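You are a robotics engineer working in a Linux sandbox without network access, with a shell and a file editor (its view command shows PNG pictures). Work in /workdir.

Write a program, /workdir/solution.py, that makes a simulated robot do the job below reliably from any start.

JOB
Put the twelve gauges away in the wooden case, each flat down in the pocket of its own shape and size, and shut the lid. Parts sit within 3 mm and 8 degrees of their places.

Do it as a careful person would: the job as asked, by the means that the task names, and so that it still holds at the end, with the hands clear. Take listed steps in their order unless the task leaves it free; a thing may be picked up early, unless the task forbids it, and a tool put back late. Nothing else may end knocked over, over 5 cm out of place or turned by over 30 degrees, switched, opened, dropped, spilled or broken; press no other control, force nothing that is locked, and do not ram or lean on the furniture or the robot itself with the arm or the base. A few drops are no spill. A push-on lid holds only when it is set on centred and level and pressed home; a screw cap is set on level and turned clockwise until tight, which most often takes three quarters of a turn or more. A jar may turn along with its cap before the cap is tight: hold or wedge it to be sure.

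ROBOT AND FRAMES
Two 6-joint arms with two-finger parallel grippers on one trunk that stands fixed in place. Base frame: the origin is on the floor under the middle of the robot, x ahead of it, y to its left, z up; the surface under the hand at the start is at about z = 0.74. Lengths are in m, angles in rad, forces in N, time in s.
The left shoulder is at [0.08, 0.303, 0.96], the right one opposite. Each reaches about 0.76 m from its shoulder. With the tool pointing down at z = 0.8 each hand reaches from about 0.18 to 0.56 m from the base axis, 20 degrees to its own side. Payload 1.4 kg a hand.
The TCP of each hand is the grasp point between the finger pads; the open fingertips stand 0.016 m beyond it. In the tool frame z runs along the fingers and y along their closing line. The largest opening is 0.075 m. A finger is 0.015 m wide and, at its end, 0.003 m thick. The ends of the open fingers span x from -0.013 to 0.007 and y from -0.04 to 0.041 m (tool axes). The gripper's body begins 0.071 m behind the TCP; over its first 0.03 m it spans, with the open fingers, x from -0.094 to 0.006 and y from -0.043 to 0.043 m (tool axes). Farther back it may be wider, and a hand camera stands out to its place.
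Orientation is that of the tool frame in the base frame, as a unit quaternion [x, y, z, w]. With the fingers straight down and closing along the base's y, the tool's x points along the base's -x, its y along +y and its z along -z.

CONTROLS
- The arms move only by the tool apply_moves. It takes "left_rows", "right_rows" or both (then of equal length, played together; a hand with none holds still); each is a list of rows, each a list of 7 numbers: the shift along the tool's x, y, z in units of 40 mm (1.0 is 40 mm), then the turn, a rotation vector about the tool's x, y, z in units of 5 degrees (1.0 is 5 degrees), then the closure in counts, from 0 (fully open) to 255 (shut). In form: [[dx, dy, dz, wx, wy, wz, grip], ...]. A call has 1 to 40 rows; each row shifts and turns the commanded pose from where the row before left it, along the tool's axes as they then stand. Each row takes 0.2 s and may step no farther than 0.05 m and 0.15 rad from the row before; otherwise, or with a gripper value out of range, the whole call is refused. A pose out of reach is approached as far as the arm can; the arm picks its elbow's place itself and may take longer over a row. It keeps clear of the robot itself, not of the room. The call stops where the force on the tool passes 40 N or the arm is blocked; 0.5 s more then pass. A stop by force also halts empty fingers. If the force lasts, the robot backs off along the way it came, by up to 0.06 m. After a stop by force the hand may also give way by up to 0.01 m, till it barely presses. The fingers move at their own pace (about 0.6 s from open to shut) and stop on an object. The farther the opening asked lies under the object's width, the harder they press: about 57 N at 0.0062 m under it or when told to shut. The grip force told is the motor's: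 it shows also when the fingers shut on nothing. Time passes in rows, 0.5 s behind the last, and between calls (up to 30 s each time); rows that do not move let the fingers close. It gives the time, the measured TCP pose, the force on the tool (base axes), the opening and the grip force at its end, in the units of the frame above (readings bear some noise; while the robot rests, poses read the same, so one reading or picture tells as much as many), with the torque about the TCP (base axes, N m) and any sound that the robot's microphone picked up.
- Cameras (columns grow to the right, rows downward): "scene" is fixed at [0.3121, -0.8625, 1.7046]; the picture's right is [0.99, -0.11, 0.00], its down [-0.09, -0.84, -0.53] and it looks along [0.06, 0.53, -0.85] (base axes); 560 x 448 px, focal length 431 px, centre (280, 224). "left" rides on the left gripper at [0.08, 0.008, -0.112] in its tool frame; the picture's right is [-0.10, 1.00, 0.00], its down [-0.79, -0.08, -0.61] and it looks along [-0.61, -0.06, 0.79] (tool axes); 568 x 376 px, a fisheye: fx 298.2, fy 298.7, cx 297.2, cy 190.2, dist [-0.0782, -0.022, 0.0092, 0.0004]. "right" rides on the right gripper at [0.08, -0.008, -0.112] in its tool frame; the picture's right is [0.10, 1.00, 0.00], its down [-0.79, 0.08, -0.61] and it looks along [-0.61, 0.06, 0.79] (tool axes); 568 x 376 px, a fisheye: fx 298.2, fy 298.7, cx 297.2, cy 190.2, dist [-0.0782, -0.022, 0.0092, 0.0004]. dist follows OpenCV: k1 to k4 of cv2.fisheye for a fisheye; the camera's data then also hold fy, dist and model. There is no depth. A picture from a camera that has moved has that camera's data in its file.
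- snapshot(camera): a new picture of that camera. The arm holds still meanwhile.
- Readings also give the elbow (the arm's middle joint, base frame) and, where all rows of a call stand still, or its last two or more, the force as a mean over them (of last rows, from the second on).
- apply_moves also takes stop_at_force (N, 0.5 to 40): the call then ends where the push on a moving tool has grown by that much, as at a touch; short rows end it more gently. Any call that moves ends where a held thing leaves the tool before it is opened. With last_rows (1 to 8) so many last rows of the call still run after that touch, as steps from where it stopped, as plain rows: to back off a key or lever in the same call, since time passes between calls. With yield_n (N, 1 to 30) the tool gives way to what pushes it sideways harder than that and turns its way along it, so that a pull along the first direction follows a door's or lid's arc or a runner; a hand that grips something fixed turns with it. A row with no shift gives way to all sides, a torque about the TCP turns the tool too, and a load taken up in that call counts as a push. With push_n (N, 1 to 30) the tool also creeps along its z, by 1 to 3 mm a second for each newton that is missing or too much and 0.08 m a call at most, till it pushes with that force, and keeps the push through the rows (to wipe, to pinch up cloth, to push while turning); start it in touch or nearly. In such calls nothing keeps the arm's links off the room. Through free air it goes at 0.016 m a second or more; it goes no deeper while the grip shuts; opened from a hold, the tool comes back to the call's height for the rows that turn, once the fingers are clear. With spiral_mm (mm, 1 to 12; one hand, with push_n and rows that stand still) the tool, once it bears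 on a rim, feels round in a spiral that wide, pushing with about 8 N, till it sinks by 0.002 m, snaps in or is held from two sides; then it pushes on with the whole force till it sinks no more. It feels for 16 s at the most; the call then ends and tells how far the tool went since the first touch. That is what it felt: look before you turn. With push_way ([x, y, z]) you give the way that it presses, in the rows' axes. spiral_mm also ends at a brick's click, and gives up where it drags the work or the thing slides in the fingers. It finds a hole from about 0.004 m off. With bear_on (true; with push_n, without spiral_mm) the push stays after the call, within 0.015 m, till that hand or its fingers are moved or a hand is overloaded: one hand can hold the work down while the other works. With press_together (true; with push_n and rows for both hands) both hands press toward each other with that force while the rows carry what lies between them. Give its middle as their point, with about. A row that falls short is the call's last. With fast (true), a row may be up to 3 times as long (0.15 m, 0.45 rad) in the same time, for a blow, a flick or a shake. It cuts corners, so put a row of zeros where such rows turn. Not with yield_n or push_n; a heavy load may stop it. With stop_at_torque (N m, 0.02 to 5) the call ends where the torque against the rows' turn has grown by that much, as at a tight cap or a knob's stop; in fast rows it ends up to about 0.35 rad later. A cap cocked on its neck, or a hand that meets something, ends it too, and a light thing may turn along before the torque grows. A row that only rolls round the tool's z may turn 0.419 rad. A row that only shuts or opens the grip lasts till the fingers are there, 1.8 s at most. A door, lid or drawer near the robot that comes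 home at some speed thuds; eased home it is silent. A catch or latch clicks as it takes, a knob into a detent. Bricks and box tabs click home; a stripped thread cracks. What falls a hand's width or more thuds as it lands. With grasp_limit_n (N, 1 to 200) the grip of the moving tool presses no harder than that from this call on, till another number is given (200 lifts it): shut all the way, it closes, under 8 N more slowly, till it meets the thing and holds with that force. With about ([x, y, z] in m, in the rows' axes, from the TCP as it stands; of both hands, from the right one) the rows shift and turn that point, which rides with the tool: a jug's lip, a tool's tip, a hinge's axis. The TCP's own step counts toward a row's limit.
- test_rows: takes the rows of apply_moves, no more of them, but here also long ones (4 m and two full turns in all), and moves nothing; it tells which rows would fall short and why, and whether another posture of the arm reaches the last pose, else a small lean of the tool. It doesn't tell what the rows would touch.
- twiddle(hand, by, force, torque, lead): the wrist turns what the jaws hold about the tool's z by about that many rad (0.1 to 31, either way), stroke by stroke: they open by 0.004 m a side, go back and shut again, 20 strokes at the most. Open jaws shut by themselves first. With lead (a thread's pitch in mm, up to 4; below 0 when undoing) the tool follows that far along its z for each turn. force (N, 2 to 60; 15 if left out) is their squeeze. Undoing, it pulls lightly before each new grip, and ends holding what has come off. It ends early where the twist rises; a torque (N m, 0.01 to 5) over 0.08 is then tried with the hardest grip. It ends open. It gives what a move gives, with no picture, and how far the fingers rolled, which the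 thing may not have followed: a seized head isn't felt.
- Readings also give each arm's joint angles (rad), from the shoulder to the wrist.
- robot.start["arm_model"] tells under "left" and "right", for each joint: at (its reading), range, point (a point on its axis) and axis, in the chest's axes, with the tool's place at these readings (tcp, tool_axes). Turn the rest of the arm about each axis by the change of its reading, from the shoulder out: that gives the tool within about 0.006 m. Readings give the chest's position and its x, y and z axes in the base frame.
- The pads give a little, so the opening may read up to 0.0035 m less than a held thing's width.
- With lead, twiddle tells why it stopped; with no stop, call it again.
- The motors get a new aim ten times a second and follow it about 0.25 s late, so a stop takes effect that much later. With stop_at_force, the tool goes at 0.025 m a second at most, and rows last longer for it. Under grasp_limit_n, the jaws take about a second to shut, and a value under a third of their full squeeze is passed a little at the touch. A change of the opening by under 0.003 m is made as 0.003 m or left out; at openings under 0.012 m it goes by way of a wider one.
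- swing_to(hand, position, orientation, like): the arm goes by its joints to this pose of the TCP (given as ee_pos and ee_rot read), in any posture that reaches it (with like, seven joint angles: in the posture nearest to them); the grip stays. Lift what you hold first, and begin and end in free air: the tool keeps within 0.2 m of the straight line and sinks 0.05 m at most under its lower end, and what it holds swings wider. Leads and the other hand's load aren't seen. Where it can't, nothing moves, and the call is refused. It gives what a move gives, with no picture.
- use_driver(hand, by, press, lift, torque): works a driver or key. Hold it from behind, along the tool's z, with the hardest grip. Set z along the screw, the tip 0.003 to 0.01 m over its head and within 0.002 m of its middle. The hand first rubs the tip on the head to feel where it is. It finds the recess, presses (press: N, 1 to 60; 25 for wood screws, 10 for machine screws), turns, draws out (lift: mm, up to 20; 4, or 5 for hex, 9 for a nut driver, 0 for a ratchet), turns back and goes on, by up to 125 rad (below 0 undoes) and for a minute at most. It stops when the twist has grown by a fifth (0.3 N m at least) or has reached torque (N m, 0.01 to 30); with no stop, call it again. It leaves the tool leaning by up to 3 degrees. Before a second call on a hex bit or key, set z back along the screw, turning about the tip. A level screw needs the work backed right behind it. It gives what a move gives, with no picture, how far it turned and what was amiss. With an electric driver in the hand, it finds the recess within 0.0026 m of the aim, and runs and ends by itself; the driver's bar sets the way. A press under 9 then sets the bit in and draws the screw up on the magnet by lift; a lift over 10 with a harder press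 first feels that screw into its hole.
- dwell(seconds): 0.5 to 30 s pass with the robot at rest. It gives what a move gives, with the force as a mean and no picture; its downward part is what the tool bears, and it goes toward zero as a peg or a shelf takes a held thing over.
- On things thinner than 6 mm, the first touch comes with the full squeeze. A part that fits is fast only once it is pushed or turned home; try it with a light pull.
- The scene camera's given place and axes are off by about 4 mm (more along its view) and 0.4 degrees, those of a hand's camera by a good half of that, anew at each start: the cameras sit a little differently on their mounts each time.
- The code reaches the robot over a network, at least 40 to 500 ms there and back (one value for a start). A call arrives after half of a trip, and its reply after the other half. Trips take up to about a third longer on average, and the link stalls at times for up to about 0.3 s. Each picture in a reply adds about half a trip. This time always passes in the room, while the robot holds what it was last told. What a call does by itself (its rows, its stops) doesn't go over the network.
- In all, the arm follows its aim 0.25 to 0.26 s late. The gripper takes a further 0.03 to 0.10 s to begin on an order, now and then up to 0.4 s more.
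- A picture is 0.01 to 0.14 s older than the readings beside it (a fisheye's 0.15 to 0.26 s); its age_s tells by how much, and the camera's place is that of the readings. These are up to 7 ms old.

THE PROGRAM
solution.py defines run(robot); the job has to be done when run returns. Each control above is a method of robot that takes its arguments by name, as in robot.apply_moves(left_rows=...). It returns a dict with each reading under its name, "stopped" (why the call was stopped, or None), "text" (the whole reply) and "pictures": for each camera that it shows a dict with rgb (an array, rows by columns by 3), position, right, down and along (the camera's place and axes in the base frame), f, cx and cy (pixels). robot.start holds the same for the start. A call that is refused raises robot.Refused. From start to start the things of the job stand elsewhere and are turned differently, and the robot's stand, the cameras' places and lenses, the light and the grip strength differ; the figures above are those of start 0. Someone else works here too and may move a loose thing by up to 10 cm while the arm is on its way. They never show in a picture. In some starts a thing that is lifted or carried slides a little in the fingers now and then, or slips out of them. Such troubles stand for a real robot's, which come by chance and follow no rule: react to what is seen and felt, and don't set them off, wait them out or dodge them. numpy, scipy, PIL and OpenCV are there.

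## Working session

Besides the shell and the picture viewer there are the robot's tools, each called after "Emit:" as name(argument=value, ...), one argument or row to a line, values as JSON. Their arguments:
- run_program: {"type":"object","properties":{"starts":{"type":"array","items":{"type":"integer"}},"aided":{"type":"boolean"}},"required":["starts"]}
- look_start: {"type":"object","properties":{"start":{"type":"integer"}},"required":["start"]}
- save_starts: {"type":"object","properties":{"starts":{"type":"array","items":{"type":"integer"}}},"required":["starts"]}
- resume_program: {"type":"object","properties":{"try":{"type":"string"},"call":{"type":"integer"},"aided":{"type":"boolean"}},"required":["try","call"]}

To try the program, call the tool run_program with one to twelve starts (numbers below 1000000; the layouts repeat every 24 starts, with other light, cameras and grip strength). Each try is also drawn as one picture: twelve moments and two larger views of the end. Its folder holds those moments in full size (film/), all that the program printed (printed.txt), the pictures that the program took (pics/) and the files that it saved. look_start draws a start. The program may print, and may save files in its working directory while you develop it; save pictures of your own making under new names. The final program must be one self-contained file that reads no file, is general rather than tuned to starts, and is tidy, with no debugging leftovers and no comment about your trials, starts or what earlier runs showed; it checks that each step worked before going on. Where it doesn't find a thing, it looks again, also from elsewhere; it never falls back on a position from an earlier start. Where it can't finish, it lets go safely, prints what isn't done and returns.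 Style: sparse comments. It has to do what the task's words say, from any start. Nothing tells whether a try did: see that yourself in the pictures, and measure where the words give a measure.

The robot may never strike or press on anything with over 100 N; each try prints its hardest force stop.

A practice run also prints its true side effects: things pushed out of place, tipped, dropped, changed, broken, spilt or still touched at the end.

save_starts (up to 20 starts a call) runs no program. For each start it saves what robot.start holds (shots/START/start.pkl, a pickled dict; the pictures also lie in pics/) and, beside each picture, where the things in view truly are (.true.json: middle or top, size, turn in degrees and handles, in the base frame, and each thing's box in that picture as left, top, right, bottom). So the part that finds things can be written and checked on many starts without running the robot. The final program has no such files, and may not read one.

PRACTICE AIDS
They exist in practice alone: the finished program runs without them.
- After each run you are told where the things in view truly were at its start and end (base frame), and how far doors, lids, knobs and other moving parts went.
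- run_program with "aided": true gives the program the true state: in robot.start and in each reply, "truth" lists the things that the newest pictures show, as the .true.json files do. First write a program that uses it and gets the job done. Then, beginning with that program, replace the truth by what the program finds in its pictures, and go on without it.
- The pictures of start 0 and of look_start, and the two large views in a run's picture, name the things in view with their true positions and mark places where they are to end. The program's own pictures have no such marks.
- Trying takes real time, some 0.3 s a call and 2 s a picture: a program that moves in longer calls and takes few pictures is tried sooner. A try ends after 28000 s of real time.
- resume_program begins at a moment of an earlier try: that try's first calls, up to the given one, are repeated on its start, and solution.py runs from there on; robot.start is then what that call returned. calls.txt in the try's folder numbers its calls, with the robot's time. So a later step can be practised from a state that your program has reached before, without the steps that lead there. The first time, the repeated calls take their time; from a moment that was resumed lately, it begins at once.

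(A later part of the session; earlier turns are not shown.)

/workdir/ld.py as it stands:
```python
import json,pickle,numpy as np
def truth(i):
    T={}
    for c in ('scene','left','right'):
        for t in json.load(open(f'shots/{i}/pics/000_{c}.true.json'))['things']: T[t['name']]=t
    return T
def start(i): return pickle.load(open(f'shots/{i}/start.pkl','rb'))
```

```bash
cd /workdir; ls runs/003_start7 runs/003_start7/pics; cut -c1-420 runs/003_start7/printed.txt | grep -v '^right_\|^chest\|^left_' | head -82 | sed 's/None \[\] wall//'
```

```text
runs/003_start7:
calls.txt
film
film.png
pics
printed.txt
solution.py

runs/003_start7/pics:
000_left.json
000_left.png
000_right.json
000_right.png
000_scene.json
000_scene.png
079_left.json
079_left.png
084_left.json
084_left.png
087_left.json
087_left.png
089_left.json
089_left.png
091_left.json
091_left.png
093_left.json
093_left.png
097_left.json
097_left.png
099_left.json
099_left.png
100_scene.json
100_scene.png
/workdir/runs/003_start7 ['stopped', 'text', 't', 'left_ee_pos', 'left_ee_rot', 'left_force', 'left_ft_torque', 'left_opening', 'left_finger_force', 'left_joint angles', 'left_elbow', 'right_ee_pos', 'right_ee_rot', 'right_force', 'right_ft_torque', 'right_opening', 'right_finger_force', 'right_joint angles', 'right_elbow', 'chest position', 'chest axes', 'truth', 'pictures', 'arm_model']
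start t 0.0 [0.3209, 0.2317, 0.9983] [0.004, 1.0, 0.003, 0.003] [-0.2, -0.3, 0.0] 0.075 [0.225, 0.152, 0.0, 1.588, 1.396, 1.578, 0.216] None ['scene', 'right', 'left'] wall 0.00
zero t 0.8 [0.3209, 0.2319, 0.9983] [0.003, 1.0, 0.003, 0.003] [0.3, -0.2, -0.4] 0.075 [0.225, 0.152, 0.0, 1.588, 1.396, 1.578, 0.216]  0.67
t: 0.8
left joints allow a turn about the tool's z of: [2.443, -1.92]
['stopped', 'text', 't', 'left_ee_pos', 'left_ee_rot', 'left_force', 'left_mean force', 'left_ft_torque', 'left_opening', 'left_finger_force', 'left_joint angles', 'left_elbow', 'right_ee_pos', 'right_ee_rot', 'right_force', 'right_mean force', 'right_ft_torque', 'right_opening', 'right_finger_force', 'right_joint angles', 'right_elbow', "left joints allow a turn about the tool's z of", 'chest position', 'chest axes'
zero t 1.7 [0.3209, 0.2319, 0.9983] [0.003, 1.0, 0.003, 0.003] [0.8, 0.1, 0.3] 0.075 [0.225, 0.152, 0.0, 1.588, 1.396, 1.578, 0.216]  1.24
zero t 2.6 [0.3209, 0.2318, 0.9983] [0.003, 1.0, 0.003, 0.003] [0.5, 0.0, 0.4] 0.075 [0.225, 0.152, 0.0, 1.588, 1.396, 1.578, 0.216]  1.88
zero t 3.4 [0.3209, 0.2318, 0.9983] [0.003, 1.0, 0.003, 0.003] [-0.2, 0.1, -0.2] 0.075 [0.225, 0.152, 0.0, 1.588, 1.396, 1.578, 0.216]  2.52
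down80 t 4.5 [0.3138, 0.2327, 0.9285] [0.004, 1.0, 0.006, -0.011] [0.1, 0.8, 1.5] 0.075 [0.227, 0.169, 0.0, 1.852, 1.145, 1.578, 0.218]  3.33
zero t 5.3 [0.3232, 0.2304, 0.926] [0.004, 1.0, 0.002, 0.009] [1.0, 0.5, 1.6] 0.075 [0.227, 0.169, 0.0, 1.855, 1.101, 1.578, 0.218]  4.15
zero t 6.2 [0.3232, 0.2304, 0.9259] [0.004, 1.0, 0.002, 0.009] [0.7, 0.0, 2.5] 0.075 [0.227, 0.169, 0.0, 1.855, 1.101, 1.578, 0.218]  5.55
ax0 2mm t 7.1 [0.3204, 0.2309, 0.9233] [0.004, 1.0, 0.002, 0.004] [1.0, 0.2, 1.9] 0.075 [0.229, 0.169, 0.0, 1.866, 1.098, 1.578, 0.218]  6.35
ax0 2mm t 7.9 [0.3188, 0.2317, 0.9217] [0.004, 1.0, 0.003, 0.003] [2.6, -0.5, 1.2] 0.075 [0.227, 0.169, 0.0, 1.874, 1.096, 1.578, 0.218]  7.09
ax0 2mm t 8.9 [0.3169, 0.2319, 0.92] [0.004, 1.0, 0.004, -0.001] [2.8, -1.2, 2.0] 0.075 [0.227, 0.169, 0.0, 1.883, 1.094, 1.578, 0.218]  8.14
ax0 2mm t 9.8 [0.3139, 0.2326, 0.9177] [0.004, 1.0, 0.004, -0.005] [6.2, -1.1, 1.4] 0.075 [0.229, 0.168, 0.0, 1.894, 1.093, 1.578, 0.218]  9.08
ax0 2mm t 10.6 [0.3118, 0.2325, 0.9169] [0.005, 1.0, 0.004, -0.005] [6.4, -0.4, 0.4] 0.075 [0.23, 0.161, 0.0, 1.906, 1.087, 1.578, 0.218]  9.93
ax0 2mm t 11.5 [0.3101, 0.2328, 0.9164] [0.005, 1.0, 0.004, -0.006] [6.8, -1.2, 0.3] 0.075 [0.23, 0.157, 0.0, 1.913, 1.086, 1.578, 0.218]  11.32
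ax0 2mm t 12.3 [0.309, 0.2329, 0.9167] [0.005, 1.0, 0.004, -0.005] [6.1, 0.2, 1.2] 0.075 [0.23, 0.152, 0.0, 1.918, 1.086, 1.578, 0.218]  12.17
ax0 2mm t 13.2 [0.307, 0.2332, 0.9173] [0.006, 1.0, 0.004, -0.004] [5.9, -0.8, 2.0] 0.075 [0.232, 0.143, 0.0, 1.925, 1.084, 1.578, 0.22]  13.13
ax0 2mm t 14.1 [0.3054, 0.2333, 0.9173] [0.006, 1.0, 0.004, -0.005] [6.1, -0.4, 0.7] 0.075 [0.232, 0.136, 0.0, 1.932, 1.084, 1.578, 0.218]  13.91
ax0 2mm t 14.9 [0.3022, 0.2337, 0.9171] [0.007, 1.0, 0.004, -0.005] [6.3, -0.2, 0.7] 0.075 [0.232, 0.127, 0.0, 1.944, 1.082, 1.578, 0.22]  14.56
ax0 -2mm t 15.8 [0.3021, 0.2336, 0.9172] [0.007, 1.0, 0.004, -0.005] [2.7, 0.1, -0.5] 0.075 [0.234, 0.126, 0.0, 1.946, 1.082, 1.578, 0.22]  15.41
ax0 -2mm t 16.6 [0.3024, 0.2338, 0.9171] [0.006, 1.0, 0.004, -0.005] [-0.2, 1.1, -0.3] 0.075 [0.232, 0.127, 0.0, 1.944, 1.082, 1.578, 0.22]  16.66
ax0 -2mm t 17.5 [0.3025, 0.2337, 0.9171] [0.006, 1.0, 0.004, -0.005] [-2.9, 0.6, -0.9] 0.075 [0.232, 0.127, 0.0, 1.944, 1.082, 1.578, 0.22]  17.35
ax0 -2mm t 18.3 [0.3026, 0.2336, 0.9171] [0.007, 1.0, 0.004, -0.005] [-3.5, 1.1, -0.9] 0.075 [0.232, 0.127, 0.0, 1.944, 1.082, 1.578, 0.22]  18.20
ax0 -2mm t 19.2 [0.3036, 0.234, 0.9175] [0.005, 1.0, 0.004, -0.004] [-4.8, 0.8, -1.4] 0.075 [0.23, 0.127, 0.0, 1.941, 1.082, 1.578, 0.22]  18.92
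ax0 -2mm t 20.0 [0.3056, 0.2338, 0.9172] [0.005, 1.0, 0.004, -0.004] [-5.4, 1.9, -1.4] 0.075 [0.23, 0.136, 0.0, 1.934, 1.082, 1.578, 0.22]  19.62
ax0 -2mm t 20.9 [0.3084, 0.2332, 0.9181] [0.005, 1.0, 0.004, -0.002] [-6.0, 1.3, -1.2] 0.075 [0.229, 0.141, 0.0, 1.923, 1.082, 1.578, 0.22]  20.36
ax0 -2mm t 21.8 [0.3109, 0.2329, 0.9181] [0.005, 1.0, 0.004, -0.002] [-5.7, 1.8, -1.7] 0.075 [0.229, 0.15, 0.0, 1.913, 1.084, 1.578, 0.22]  21.54
ax0 -2mm t 22.6 [0.3129, 0.2324, 0.9177] [0.004, 1.0, 0.004, -0.002] [-5.9, 1.7, -1.5] 0.075 [0.229, 0.157, 0.0, 1.906, 1.084, 1.578, 0.22]  22.14
ax0 -2mm t 23.5 [0.315, 0.232, 0.9182] [0.004, 1.0, 0.003, 0.0] [-6.6, 0.5, -1.1] 0.075 [0.229, 0.161, 0.0, 1.899, 1.084, 1.578, 0.22]  22.80
ax1 2mm t 24.3 [0.3157, 0.2321, 0.9183] [0.003, 1.0, 0.003, 0.0] [-5.9, 0.2, -2.1] 0.075 [0.227, 0.164, 0.0, 1.895, 1.084, 1.578, 0.218]  23.49
ax1 2mm t 25.2 [0.3165, 0.2346, 0.9182] [0.001, 1.0, 0.003, 0.0] [-4.6, -0.2, -0.3] 0.075 [0.218, 0.164, 0.0, 1.894, 1.084, 1.578, 0.216]  24.05
ax1 2mm t 26.1 [0.317, 0.2364, 0.9183] [0.001, 1.0, 0.003, 0.0] [-4.6, 0.7, -2.2] 0.075 [0.213, 0.164, 0.0, 1.894, 1.084, 1.578, 0.211]  24.55
ax1 2mm t 26.9 [0.3173, 0.2382, 0.9183] [0.001, 1.0, 0.003, 0.0] [-4.9, 0.4, -1.8] 0.075 [0.206, 0.164, 0.0, 1.894, 1.084, 1.578, 0.204]  25.59
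ax1 2mm t 27.8 [0.3181, 0.2404, 0.9184] [0.001, 1.0, 0.003, 0.001] [-3.6, 0.1, -0.4] 0.075 [0.199, 0.164, 0.0, 1.894, 1.084, 1.578, 0.197]  26.08
ax1 2mm t 28.6 [0.3183, 0.2424, 0.9183] [0.001, 1.0, 0.003, 0.001] [-3.4, -0.1, -0.8] 0.075 [0.192, 0.164, 0.0, 1.894, 1.084, 1.578, 0.19]  26.73
ax1 2mm t 29.5 [0.3188, 0.2449, 0.9182] [0.001, 1.0, 0.003, 0.001] [-1.2, -0.6, -0.3] 0.075 [0.183, 0.164, 0.0, 1.894, 1.084, 1.578, 0.183]  27.35
ax1 2mm t 30.3 [0.3193, 0.2467, 0.9184] [0.001, 1.0, 0.003, 0.001] [-1.1, -1.6, -0.5] 0.075 [0.178, 0.164, 0.0, 1.894, 1.084, 1.578, 0.176]  27.89
ax1 2mm t 31.2 [0.3195, 0.2486, 0.9182] [0.001, 1.0, 0.003, 0.001] [0.0, -1.4, 0.0] 0.075 [0.171, 0.164, 0.0, 1.894, 1.082, 1.578, 0.171]  28.58
ax1 2mm t 32.0 [0.3201, 0.2502, 0.9183] [0.001, 1.0, 0.003, 0.001] [-0.7, -1.0, -0.4] 0.075 [0.168, 0.164, 0.0, 1.894, 1.082, 1.578, 0.164]  29.75
ax1 -2mm t 32.9 [0.32, 0.2499, 0.9183] [0.003, 1.0, 0.004, 0.001] [-0.7, -0.2, -0.2] 0.075 [0.168, 0.164, 0.0, 1.894, 1.084, 1.578, 0.162]  30.52
ax1 -2mm t 33.8 [0.3198, 0.2493, 0.9183] [0.004, 1.0, 0.003, 0.001] [-1.0, 0.2, -0.1] 0.075 [0.171, 0.164, 0.0, 1.894, 1.084, 1.578, 0.164]  31.22
ax1 -2mm t 34.6 [0.3197, 0.2486, 0.9183] [0.004, 1.0, 0.003, 0.001] [-2.0, 0.6, -0.5] 0.075 [0.173, 0.164, 0.0, 1.894, 1.084, 1.578, 0.164]  31.93
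ax1 -2mm t 35.6 [0.3195, 0.2478, 0.9183] [0.006, 1.0, 0.004, 0.001] [-1.0, 1.1, 0.0] 0.075 [0.176, 0.164, 0.0, 1.892, 1.084, 1.578, 0.164]  32.87
ax1 -2mm t 36.5 [0.3191, 0.2458, 0.9184] [0.007, 1.0, 0.003, 0.001] [-2.2, 1.7, -1.5] 0.075 [0.183, 0.164, 0.0, 1.892, 1.084, 1.578, 0.168]  33.51
ax1 -2mm t 37.3 [0.3188, 0.2428, 0.9185] [0.007, 1.0, 0.003, 0.001] [-2.7, 0.6, -0.7] 0.075 [0.192, 0.164, 0.0, 1.892, 1.084, 1.578, 0.178]  34.75
ax1 -2mm t 38.2 [0.3185, 0.2413, 0.9185] [0.007, 1.0, 0.003, 0.001] [-3.9, 1.6, -1.4] 0.075 [0.197, 0.166, 0.0, 1.892, 1.084, 1.578, 0.183]  35.37
ax1 -2mm t 39.0 [0.3179, 0.2388, 0.9186] [0.008, 1.0, 0.003, 0.001] [-4.9, 2.5, -1.3] 0.075 [0.206, 0.166, 0.0, 1.892, 1.084, 1.578, 0.19]  36.04
ax1 -2mm t 39.9 [0.3179, 0.2375, 0.9188] [0.007, 1.0, 0.003, 0.002] [-4.8, 1.7, -1.0] 0.075 [0.209, 0.166, 0.0, 1.892, 1.084, 1.578, 0.195]  36.62
ax1 -2mm t 40.7 [0.3174, 0.235, 0.9187] [0.008, 1.0, 0.003, 0.002] [-3.7, 1.9, -1.1] 0.075 [0.218, 0.166, 0.0, 1.892, 1.084, 1.578, 0.202]  37.40
ax2 2mm t 41.6 [0.3175, 0.2348, 0.9187] [0.007, 1.0, 0.003, 0.002] [-3.1, 2.1, -0.8] 0.075 [0.218, 0.166, 0.0, 1.89, 1.084, 1.578, 0.204]  38.19
ax2 2mm t 42.5 [0.3181, 0.2347, 0.9186] [0.007, 1.0, 0.003, 0.003] [-1.4, 1.2, 0.4] 0.075 [0.218, 0.166, 0.0, 1.892, 1.08, 1.578, 0.204]  39.46
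ax2 2mm t 43.3 [0.3195, 0.2333, 0.9173] [0.007, 1.0, 0.002, 0.005] [-1.2, 1.5, 1.1] 0.075 [0.222, 0.169, 0.0, 1.892, 1.072, 1.578, 0.208]  40.28
ax2 2mm t 44.2 [0.3217, 0.233, 0.9168] [0.006, 1.0, 0.002, 0.009] [0.1, 0.0, 2.0] 0.075 [0.222, 0.169, 0.0, 1.892, 1.063, 1.578, 0.208]  41.23
ax2 2mm t 45.0 [0.3231, 0.2328, 0.916] [0.006, 1.0, 0.001, 0.011] [0.1, 0.5, 2.1] 0.075 [0.22, 0.171, 0.0, 1.892, 1.058, 1.578, 0.208]  42.23
ax2 2mm t 45.9 [0.3235, 0.2328, 0.9139] [0.006, 1.0, 0.001, 0.01] [-0.1, 0.7, 2.6] 0.075 [0.22, 0.175, 0.0, 1.895, 1.049, 1.578, 0.208]  43.12
ax2 2mm t 46.8 [0.3228, 0.2333, 0.9119] [0.005, 1.0, 0.001, 0.01] [0.4, 0.2, 2.8] 0.075 [0.22, 0.176, 0.0, 1.904, 1.042, 1.578, 0.208]  43.90
ax2 2mm t 47.6 [0.3218, 0.2332, 0.9089] [0.006, 1.0, 0.001, 0.01] [-0.2, 1.1, 2.9] 0.075 [0.22, 0.176, 0.0, 1.915, 1.031, 1.578, 0.208]  45.30
ax2 2mm t 48.5 [0.3232, 0.2328, 0.9068] [0.006, 1.0, 0.001, 0.01] [1.1, -0.4, 3.0] 0.075 [0.22, 0.183, 0.0, 1.916, 1.023, 1.578, 0.208]  46.30
ax2 2mm t 49.3 [0.3236, 0.2324, 0.9058] [0.006, 1.0, 0.001, 0.011] [0.1, 0.4, 3.0] 0.075 [0.222, 0.185, 0.0, 1.918, 1.018, 1.578, 0.208]  47.25
ax2 -2mm t 50.2 [0.3238, 0.2325, 0.9055] [0.006, 1.0, 0.001, 0.011] [-1.4, 0.5, 1.6] 0.075 [0.22, 0.185, 0.0, 1.918, 1.018, 1.578, 0.208]  48.19
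ax2 -2mm t 51.0 [0.3237, 0.2327, 0.9055] [0.006, 1.0, 0.001, 0.011] [-0.9, 0.3, 1.4] 0.075 [0.22, 0.185, 0.0, 1.918, 1.018, 1.578, 0.208]  48.99
ax2 -2mm t 51.9 [0.3234, 0.2325, 0.9056] [0.006, 1.0, 0.001, 0.011] [-1.4, 0.2, 0.1] 0.075 [0.222, 0.185, 0.0, 1.918, 1.019, 1.578, 0.208]  50.23
ax2 -2mm t 52.8 [0.3227, 0.2329, 0.9059] [0.006, 1.0, 0.002, 0.009] [-1.5, 0.8, -0.3] 0.075 [0.22, 0.185, 0.0, 1.918, 1.023, 1.578, 0.208]  51.65
ax2 -2mm t 53.6 [0.3213, 0.2333, 0.9062] [0.006, 1.0, 0.002, 0.005] [-2.5, 1.5, -1.8] 0.075 [0.22, 0.185, 0.0, 1.918, 1.03, 1.578, 0.208]  52.74
ax2 -2mm t 54.5 [0.3193, 0.2334, 0.9068] [0.006, 1.0, 0.003, 0.002] [-4.8, 1.4, -2.2] 0.075 [0.222, 0.185, 0.0, 1.916, 1.038, 1.578, 0.208]  53.54
ax2 -2mm t 55.3 [0.3181, 0.2334, 0.9075] [0.007, 1.0, 0.003, -0.001] [-3.7, 1.6, -2.2] 0.075 [0.222, 0.185, 0.0, 1.915, 1.045, 1.578, 0.208]  54.50
ax2 -2mm t 56.2 [0.3169, 0.2338, 0.9079] [0.006, 1.0, 0.004, -0.003] [-3.0, 0.7, -2.2] 0.075 [0.222, 0.185, 0.0, 1.915, 1.051, 1.578, 0.208]  55.29
ax2 -2mm t 57.0 [0.3166, 0.234, 0.9089] [0.007, 1.0, 0.004, -0.004] [-2.2, 0.8, -2.6] 0.075 [0.222, 0.183, 0.0, 1.911, 1.058, 1.578, 0.208]  55.91
ax2 -2mm t 57.9 [0.3173, 0.2338, 0.9111] [0.007, 1.0, 0.004, -0.004] [-2.0, 1.4, -2.8] 0.075 [0.222, 0.183, 0.0, 1.902, 1.065, 1.578, 0.208]  57.25
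taken
['stopped', 'text', 'taken', 'truth', 'pictures']
[{'name': 'gauge case', 'centre': [0.464, -0.075, 0.756], 'size': [0.33, 0.21, 0.032], 'yaw': -100.0, 'tilt': 0, 'foot_top_z': [0.74, 0.772]}, {'name': 'long gauge block', 'centre': [0.325, 0.137, 0.752], 'size': [0.058, 0.024, 0.024], 'yaw': -180.0, 'tilt': 0, 'foot_top_z': [0.74, 0.764]}, {'name': 'medium gauge block', 'centre': [0.518, -0.353, 0.752], 'size': [0.043, 0.024, 0.024], 'yaw': -168.0, 'tilt': 0, 'foot_
{'stopped': None, 'text': 'left hand would fall short: row 1 (row 1: joint 4 at its end (1 is at the shoulder); short by 0.222 m and 0.0 rad; no clear posture reaches the last pose from here)', 'left hand would fall short': 'row 1 (row 1: joint 4 at its end (1 is at the shoulder); short by 0.222 m and 0.0 rad; no clear posture reaches the last pose from here)', 'truth': [{'name': 'gauge case', 'centre': [0.464, -0.07
swing t 59.2 [0.3369, 0.2074, 0.8614] [0.01, 1.0, 0.008, -0.021] [-3.8, 2.0, -0.8] 0.075 [0.286, 0.374, 0.0, 1.873, 0.941, 1.576, 0.267]  60.48
t: 59.2
zero t 60.1 [0.3427, 0.2045, 0.8602] [0.003, 1.0, 0.004, -0.009] [-5.6, 2.9, -0.9] 0.075 [0.286, 0.374, 0.0, 1.871, 0.916, 1.574, 0.281]  61.39
swing t 61.0 [0.347, 0.2039, 0.8619] [0.003, 1.0, 0.004, -0.004] [-5.8, 2.2, 0.4] 0.075 [0.286, 0.375, 0.0, 1.859, 0.916, 1.574, 0.281]  62.23
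grip60 t 62.2 [0.347, 0.2039, 0.8614] [0.003, 1.0, 0.004, -0.004] [-5.4, 2.2, 0.3] 0.057 [0.286, 0.379, 0.0, 1.857, 0.916, 1.576, 0.281]  65.01
grip128 t 63.5 [0.347, 0.2036, 0.8614] [0.003, 1.0, 0.004, -0.004] [-5.4, 2.6, 0.0] 0.0369 [0.286, 0.379, 0.0, 1.857, 0.916, 1.576, 0.281]  67.52
```

```bash
cd /workdir; cat > mont.py <<'E'
import cv2,numpy as np,sys
def mont(ims,cols,out=None,scale=1):
    ims=[cv2.imread(i) if isinstance(i,str) else i for i in ims]
    ims=[cv2.cvtColor(i,cv2.COLOR_GRAY2BGR) if i.ndim==2 else i for i in ims]
    if scale!=1: ims=[cv2.resize(i,None,fx=scale,fy=scale,interpolation=cv2.INTER_CUBIC if scale>1 else cv2.INTER_AREA) for i in ims]
    h=max(i.shape[0] for i in ims);w=max(i.shape[1] for i in ims)
    rows=-(-len(ims)//cols)
    M=np.zeros((rows*h,cols*w,3),np.uint8)
    for k,i in enumerate(ims): M[k//cols*h:k//cols*h+i.shape[0],k%cols*w:k%cols*w+i.shape[1]]=i
    if out: cv2.imwrite(out,M)
    return M
if __name__=='__main__':
    mont(sys.argv[3:],int(sys.argv[1]),'v/m.png',float(sys.argv[2]))
E
P=runs/003_start7/pics; python3 mont.py 3 1 $P/084_left.png $P/089_left.png $P/093_left.png $P/097_left.png $P/099_left.png $P/100_scene.png; tail -5 runs/003_start7/calls.txt | cut -c1-200
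```

```text
83 69.5 s swing_to
84 69.7 s snapshot
85 70.8 s swing_to
86 70.9 s snapshot
87 71.2 s snapshot
```

View /workdir/v/m.png

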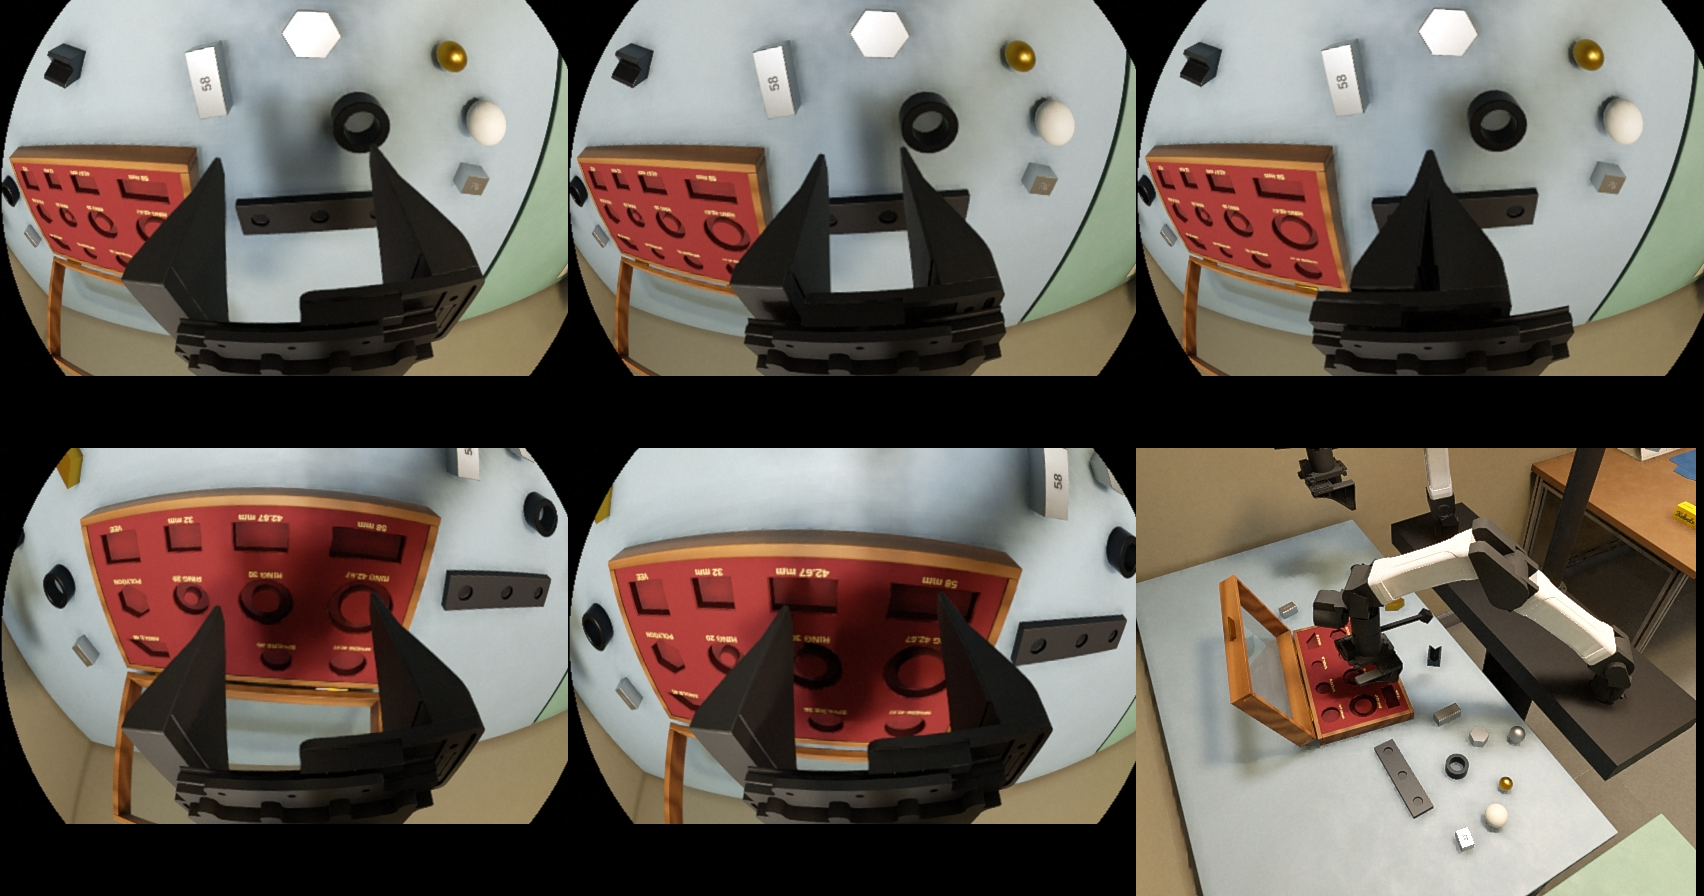

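```bash
cd /workdir; cat > t1.py <<'E'
from ld import *
from scipy.optimize import least_squares
from scipy.spatial.transform import Rotation as Ro
D=[]
for i in range(40):
    s=start(i)
    for h,sg in(('left',-1),('right',1)):
        m=s['arm_model'][h]; D.append((sg,np.array(m['at']),np.array(m['point']),np.array(m['tcp']),np.array(m['tool_axes']).T,s['pictures'][h],np.array(s[h+'_ee_pos']),np.array(s['chest position'])))
def res(p):
    out=[]
    for sg,j,P,tcp,R,_,_,_ in D:
        q0=sg*j[0];er=np.array([np.cos(q0),np.sin(q0),0]);d=lambda a:np.sin(a)*er+np.cos(a)*np.array([0,0,1])
        S=np.array([.06,-sg*.3,0])+p[0]*er;E=S+p[1]*d(j[1]);K=E+p[2]*d(j[1]+j[3]-p[3]);a=j[1]+j[3]+j[4];W=K+p[4]*d(a)
        Rt=(Ro.from_euler('ZYX',[q0,a,sg*(j[5]-np.pi/2)])*Ro.from_euler('z',sg*j[6])).as_matrix()
        out+=[S-P[1],E-P[3],K-P[4],W+Rt@p[5:8]-tcp,Ro.from_matrix(Rt.T@R).as_rotvec(),W+Rt[:,2]*p[8]-P[6]]
    return np.concatenate(out)
r=least_squares(res,[.02,.264,.252,.24,.074,.044,0,.166,.035]);print(r.x.round(5),np.abs(r.fun.reshape(-1,18)).max(0).round(4))
for sg,j,P,tcp,R,c,ee,ch in D[:12]:
    Rc=np.array([c['right'],c['down'],c['along']]).T
    print(sg,(R.T@(c['position']-ee)).round(4),Ro.from_matrix(R.T@Rc).as_euler('ZYZ',degrees=True).round(2),c['f'],c['fy'],c['cx'],c['cy'],c['dist'])
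E
python3 t1.py
```

```text
[0.02    0.26399 0.25224 0.24018 0.07391 0.044   0.      0.16639 0.03539] [0.0001 0.0001 0.     0.0001 0.0001 0.0001 0.0001 0.0001 0.0001 0.0001
 0.0001 0.0001 0.0002 0.0002 0.0002 0.0001 0.0001 0.0001]
-1 [ 0.0794  0.0074 -0.1127] [-174.37   37.69  -90.04] 298.2 298.7 297.2 190.2 [-0.0782 -0.022   0.0092  0.0004]
1 [ 0.0789 -0.0079 -0.1119] [174.43  37.7  -90.05] 298.2 298.7 297.2 190.2 [-0.0782 -0.022   0.0092  0.0004]
-1 [ 0.0791  0.0081 -0.1128] [-174.4    37.69  -89.95] 298.2 298.7 297.2 190.2 [-0.0782 -0.022   0.0092  0.0004]
1 [ 0.0799 -0.0069 -0.1121] [174.38  37.69 -89.94] 298.2 298.7 297.2 190.2 [-0.0782 -0.022   0.0092  0.0004]
-1 [ 0.08    0.008  -0.1125] [-174.37   37.66  -90.05] 298.2 298.7 297.2 190.2 [-0.0782 -0.022   0.0092  0.0004]
1 [ 0.0803 -0.008  -0.1123] [174.41  37.68 -90.01] 298.2 298.7 297.2 190.2 [-0.0782 -0.022   0.0092  0.0004]
-1 [ 0.0798  0.0072 -0.1127] [-174.26   37.68  -90.09] 298.2 298.7 297.2 190.2 [-0.0782 -0.022   0.0092  0.0004]
1 [ 0.0787 -0.0088 -0.1122] [174.59  37.67 -90.1 ] 298.2 298.7 297.2 190.2 [-0.0782 -0.022   0.0092  0.0004]
-1 [ 0.079   0.0074 -0.1127] [-174.33   37.7   -89.99] 298.2 298.7 297.2 190.2 [-0.0782 -0.022   0.0092  0.0004]
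1 [ 0.0786 -0.0074 -0.1124] [174.48  37.69 -90.  ] 298.2 298.7 297.2 190.2 [-0.0782 -0.022   0.0092  0.0004]
-1 [ 0.0795  0.0073 -0.1124] [-174.49   37.76  -89.91] 298.2 298.7 297.2 190.2 [-0.0782 -0.022   0.0092  0.0004]
1 [ 0.0789 -0.008  -0.1119] [174.33  37.77 -89.91] 298.2 298.7 297.2 190.2 [-0.0782 -0.022   0.0092  0.0004]
```

Emit:
look_start(
  start=21,
)

```text
t: 0.0
left_ee_pos: [0.3315, 0.2161, 0.9654]
left_ee_rot: [0.003, 1.0, -0.001, 0.003]
left_force: [0.0, 0.7, 0.8]
left_ft_torque: [-0.01, 0.0, 0.0]
left_opening: 0.0752
left_finger_force: 0.0
left_joint angles: [0.26, 0.201, 0.0, 1.662, 1.274, 1.571, 0.255]
left_elbow: [0.13, 0.2809, 1.2191]
right_ee_pos: [0.2936, -0.4088, 0.9632]
right_ee_rot: [0.003, 1.0, -0.003, -0.01]
right_force: [0.2, 0.2, -0.3]
right_ft_torque: [-0.05, -0.03, -0.02]
right_opening: 0.0752
right_finger_force: 0.0
right_joint angles: [-0.368, 0.119, 0.0, 1.77, 1.271, 1.581, -0.361]
right_elbow: [0.108, -0.3179, 1.2221]
chest position: [-0.0, 0.0001, 0.96]
chest axes: [[1.0, -0.0004, 0.0], [0.0004, 1.0, 0.0], [0.0, 0.0, 1.0]]
pictures: runs/004_start21/pics/000_scene.png, runs/004_start21/pics/000_right.png, runs/004_start21/pics/000_left.png
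```

View /workdir/runs/004_start21/pics/000_scene.png

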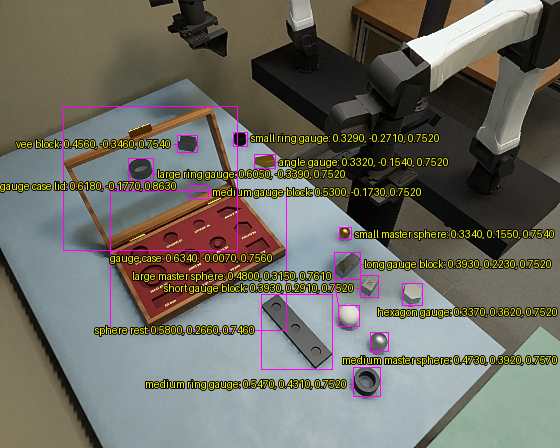

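```bash
mkdir -p /workdir/dev; cd /workdir; cat > dev/k0.py <<'E'
import numpy as np, time, pickle
from scipy.spatial.transform import Rotation
SIDE={'left':-1,'right':1}
UP,FORE,BEND,WR=0.264,0.25224,0.24018,0.0739
TCP=np.array([0.044,0,0.1664])
def rot(ax,a):
    a=np.asarray(a,float);c,s=np.cos(a),np.sin(a);R=np.zeros(a.shape+(3,3));i,j=(ax+1)%3,(ax+2)%3
    R[...,ax,ax]=1;R[...,i,i]=c;R[...,j,j]=c;R[...,i,j]=-s;R[...,j,i]=s;return R
def pose(R,p):
    R=np.asarray(R);p=np.asarray(p);T=np.zeros(np.broadcast_shapes(R.shape[:-2],p.shape[:-1])+(4,4));T[...,:3,:3]=R;T[...,:3,3]=p;T[...,3,3]=1;return T
def fk(h,q):
    q=np.asarray(q);Z=rot(2,q[...,0]);d=lambda a:(Z@rot(1,a))[...,2]
    a=q[...,1]+q[...,2]+q[...,3]
    W=np.array([.06,-.3*SIDE[h],.96])+.02*Z[...,0]+UP*d(q[...,1])+FORE*d(q[...,1]+q[...,2]-BEND)+WR*d(a)
    R=Z@rot(1,a)@rot(0,q[...,4])@rot(2,q[...,5])
    return pose(R,W+R@TCP)
def ik(h,T):
    R=T[...,:3,:3];W=T[...,:3,3]-R@TCP-[.06,-.3*SIDE[h],.96]
    q0=np.arctan2(W[...,1],W[...,0]);M=rot(2,-q0)@R
    q4=-np.arcsin(M[...,1,2]);a=np.arctan2(M[...,0,2],M[...,2,2])%(2*np.pi);q5=np.arctan2(M[...,1,0],M[...,1,1])
    r=np.hypot(W[...,0],W[...,1])-.02-WR*np.sin(a);z=W[...,2]-WR*np.cos(a)
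    e=np.arccos(np.clip((r*r+z*z-UP**2-FORE**2)/(2*UP*FORE),-1,1))
    q1=np.arctan2(r,z)-np.arctan2(FORE*np.sin(e),UP+FORE*np.cos(e))
    return np.stack([q0,q1,e+BEND,a-q1-e-BEND,q4,q5],-1)
LO=np.array([-2.5,-1.5,.4,-1.52,-1.5,-2.04]);HI=np.array([2.5,2.04,3.0,1.52,1.5,2.04])
def ok(q): return np.all((q>LO)&(q<HI),-1)
def joints(r,h):
    j=r[h+'_joint angles'];s=SIDE[h];return np.array([s*j[0],j[1],j[3],j[4],s*(j[5]-np.pi/2),s*j[6]])
def raw(h,q):
    s=SIDE[h];return [float(v) for v in (s*q[0],q[1],0,q[2],q[3],s*q[4]+np.pi/2,s*q[5])]
def tool(p,yaw,tilt=0): return pose(rot(2,yaw)@rot(1,np.pi-tilt),p)
class Bot:
    def __init__(s,robot):
        s.r=robot;s.last=robot.start;s.cmd={h:fk(h,joints(s.last,h)) for h in SIDE};s.grip={h:0 for h in SIDE};s.log=[];s.pics=[]
    def rec(s,h,r,tag):
        s.last=r;s.log.append(dict(h=h,tag=tag,cmd=ik(h,s.cmd[h]),r={k:v for k,v in r.items() if k not in('pictures','truth')}))
        if r['stopped']: print('STOP',tag,r['stopped'])
        return r
    def swing(s,h,T):
        s.cmd[h]=T
        return s.rec(h,s.r.swing_to(hand=h,position=T[:3,3].tolist(),orientation=Rotation.from_matrix(T[:3,:3]).as_quat().tolist(),like=raw(h,ik(h,T))),'swing')
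    def rows(s,h,Ts,**kw):
        rows=[]
        for T in Ts:
            D=np.linalg.inv(s.cmd[h])@T;s.cmd[h]=T
            rows.append((D[:3,3]/.04).tolist()+(Rotation.from_matrix(D[:3,:3]).as_rotvec(degrees=True)/5).tolist()+[s.grip[h]])
        return s.rec(h,s.r.apply_moves(**{h+'_rows':rows},**kw),'rows%d'%len(rows))
    def line(s,h,T,step=.045,**kw):
        A=s.cmd[h];w=Rotation.from_matrix(A[:3,:3].T@T[:3,:3]).as_rotvec();d=T[:3,3]-A[:3,3]
        n=int(max(np.linalg.norm(d)/step,np.linalg.norm(w)/.14))+1;u=np.arange(1,n+1)[:,None]/n
        return s.rows(h,pose(A[:3,:3]@Rotation.from_rotvec(u*w).as_matrix(),A[:3,3]+u*d),**kw)
    def snap(s,c,tag=''):
        r=s.r.snapshot(camera=c);s.pics.append(dict(cam=c,tag=tag,pic=r['pictures'][c],truth=r.get('truth'),q={h:joints(s.last,h) for h in SIDE},cmd={h:ik(h,s.cmd[h]) for h in SIDE},n=len(s.log),open={h:s.last[h+'_opening'] for h in SIDE}));return r
    def save(s): pickle.dump(dict(log=s.log,pics=s.pics,start=s.r.start),open('data.pkl','wb'))
E
cat > solution.py <<'E'
import sys; sys.path.insert(0,'/workdir/dev')
from k0 import *
def run(robot):
    t0=time.time(); print('wall start',t0)
    b=Bot(robot); T={t['name']:t for t in robot.start['truth']}; c=T['gauge case']
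    C=pose(rot(2,np.radians(c['yaw'])),[*c['centre'][:2],.772]); rng=np.random.default_rng(int(c['centre'][0]*1000))
    try:
        for h in SIDE: b.swing(h,tool([.28,-.45*SIDE[h],.96],-.6*SIDE[h]))
        b.snap('scene')
        for h in SIDE:
            n=0
            while n<22:
                p=(C@[rng.uniform(-.17,.17),rng.uniform(-.19,.0),rng.uniform(.05,.17),1])[:3]
                az=np.arctan2(p[1]+.3*SIDE[h],p[0]-.06)
                P=pose(rot(2,az)@rot(1,np.pi-rng.uniform(-.45,.5))@rot(0,rng.uniform(-.3,.3))@rot(2,rng.uniform(-1.4,1.4)),p)
                q=ik(h,P)
                if not ok(q) or q[2]>2.0: continue
                pts=np.linalg.inv(C)@P@np.array([[-.1,.06,-.08,1],[-.1,-.06,-.08,1],[-.12,0,-.2,1],[.1,0,-.11,1],[-.04,0,-.26,1]]).T
                if (pts[1]-.4*pts[2]).max()>.06: continue
                b.line(h,P); b.rows(h,[P]); b.snap(h); n+=1
                if n%6==0: b.snap('scene')
            b.line(h,pose(np.eye(3),[0,0,.93-P[2,3]])@P)
            b.rows(h,[b.cmd[h]]*3); b.swing(h,b.cmd[h])
            b.swing(h,tool([.28,-.45*SIDE[h],.96],-.6*SIDE[h]))
    finally:
        b.save(); print('wall',time.time()-t0)
E
```

```text
(no output)
```

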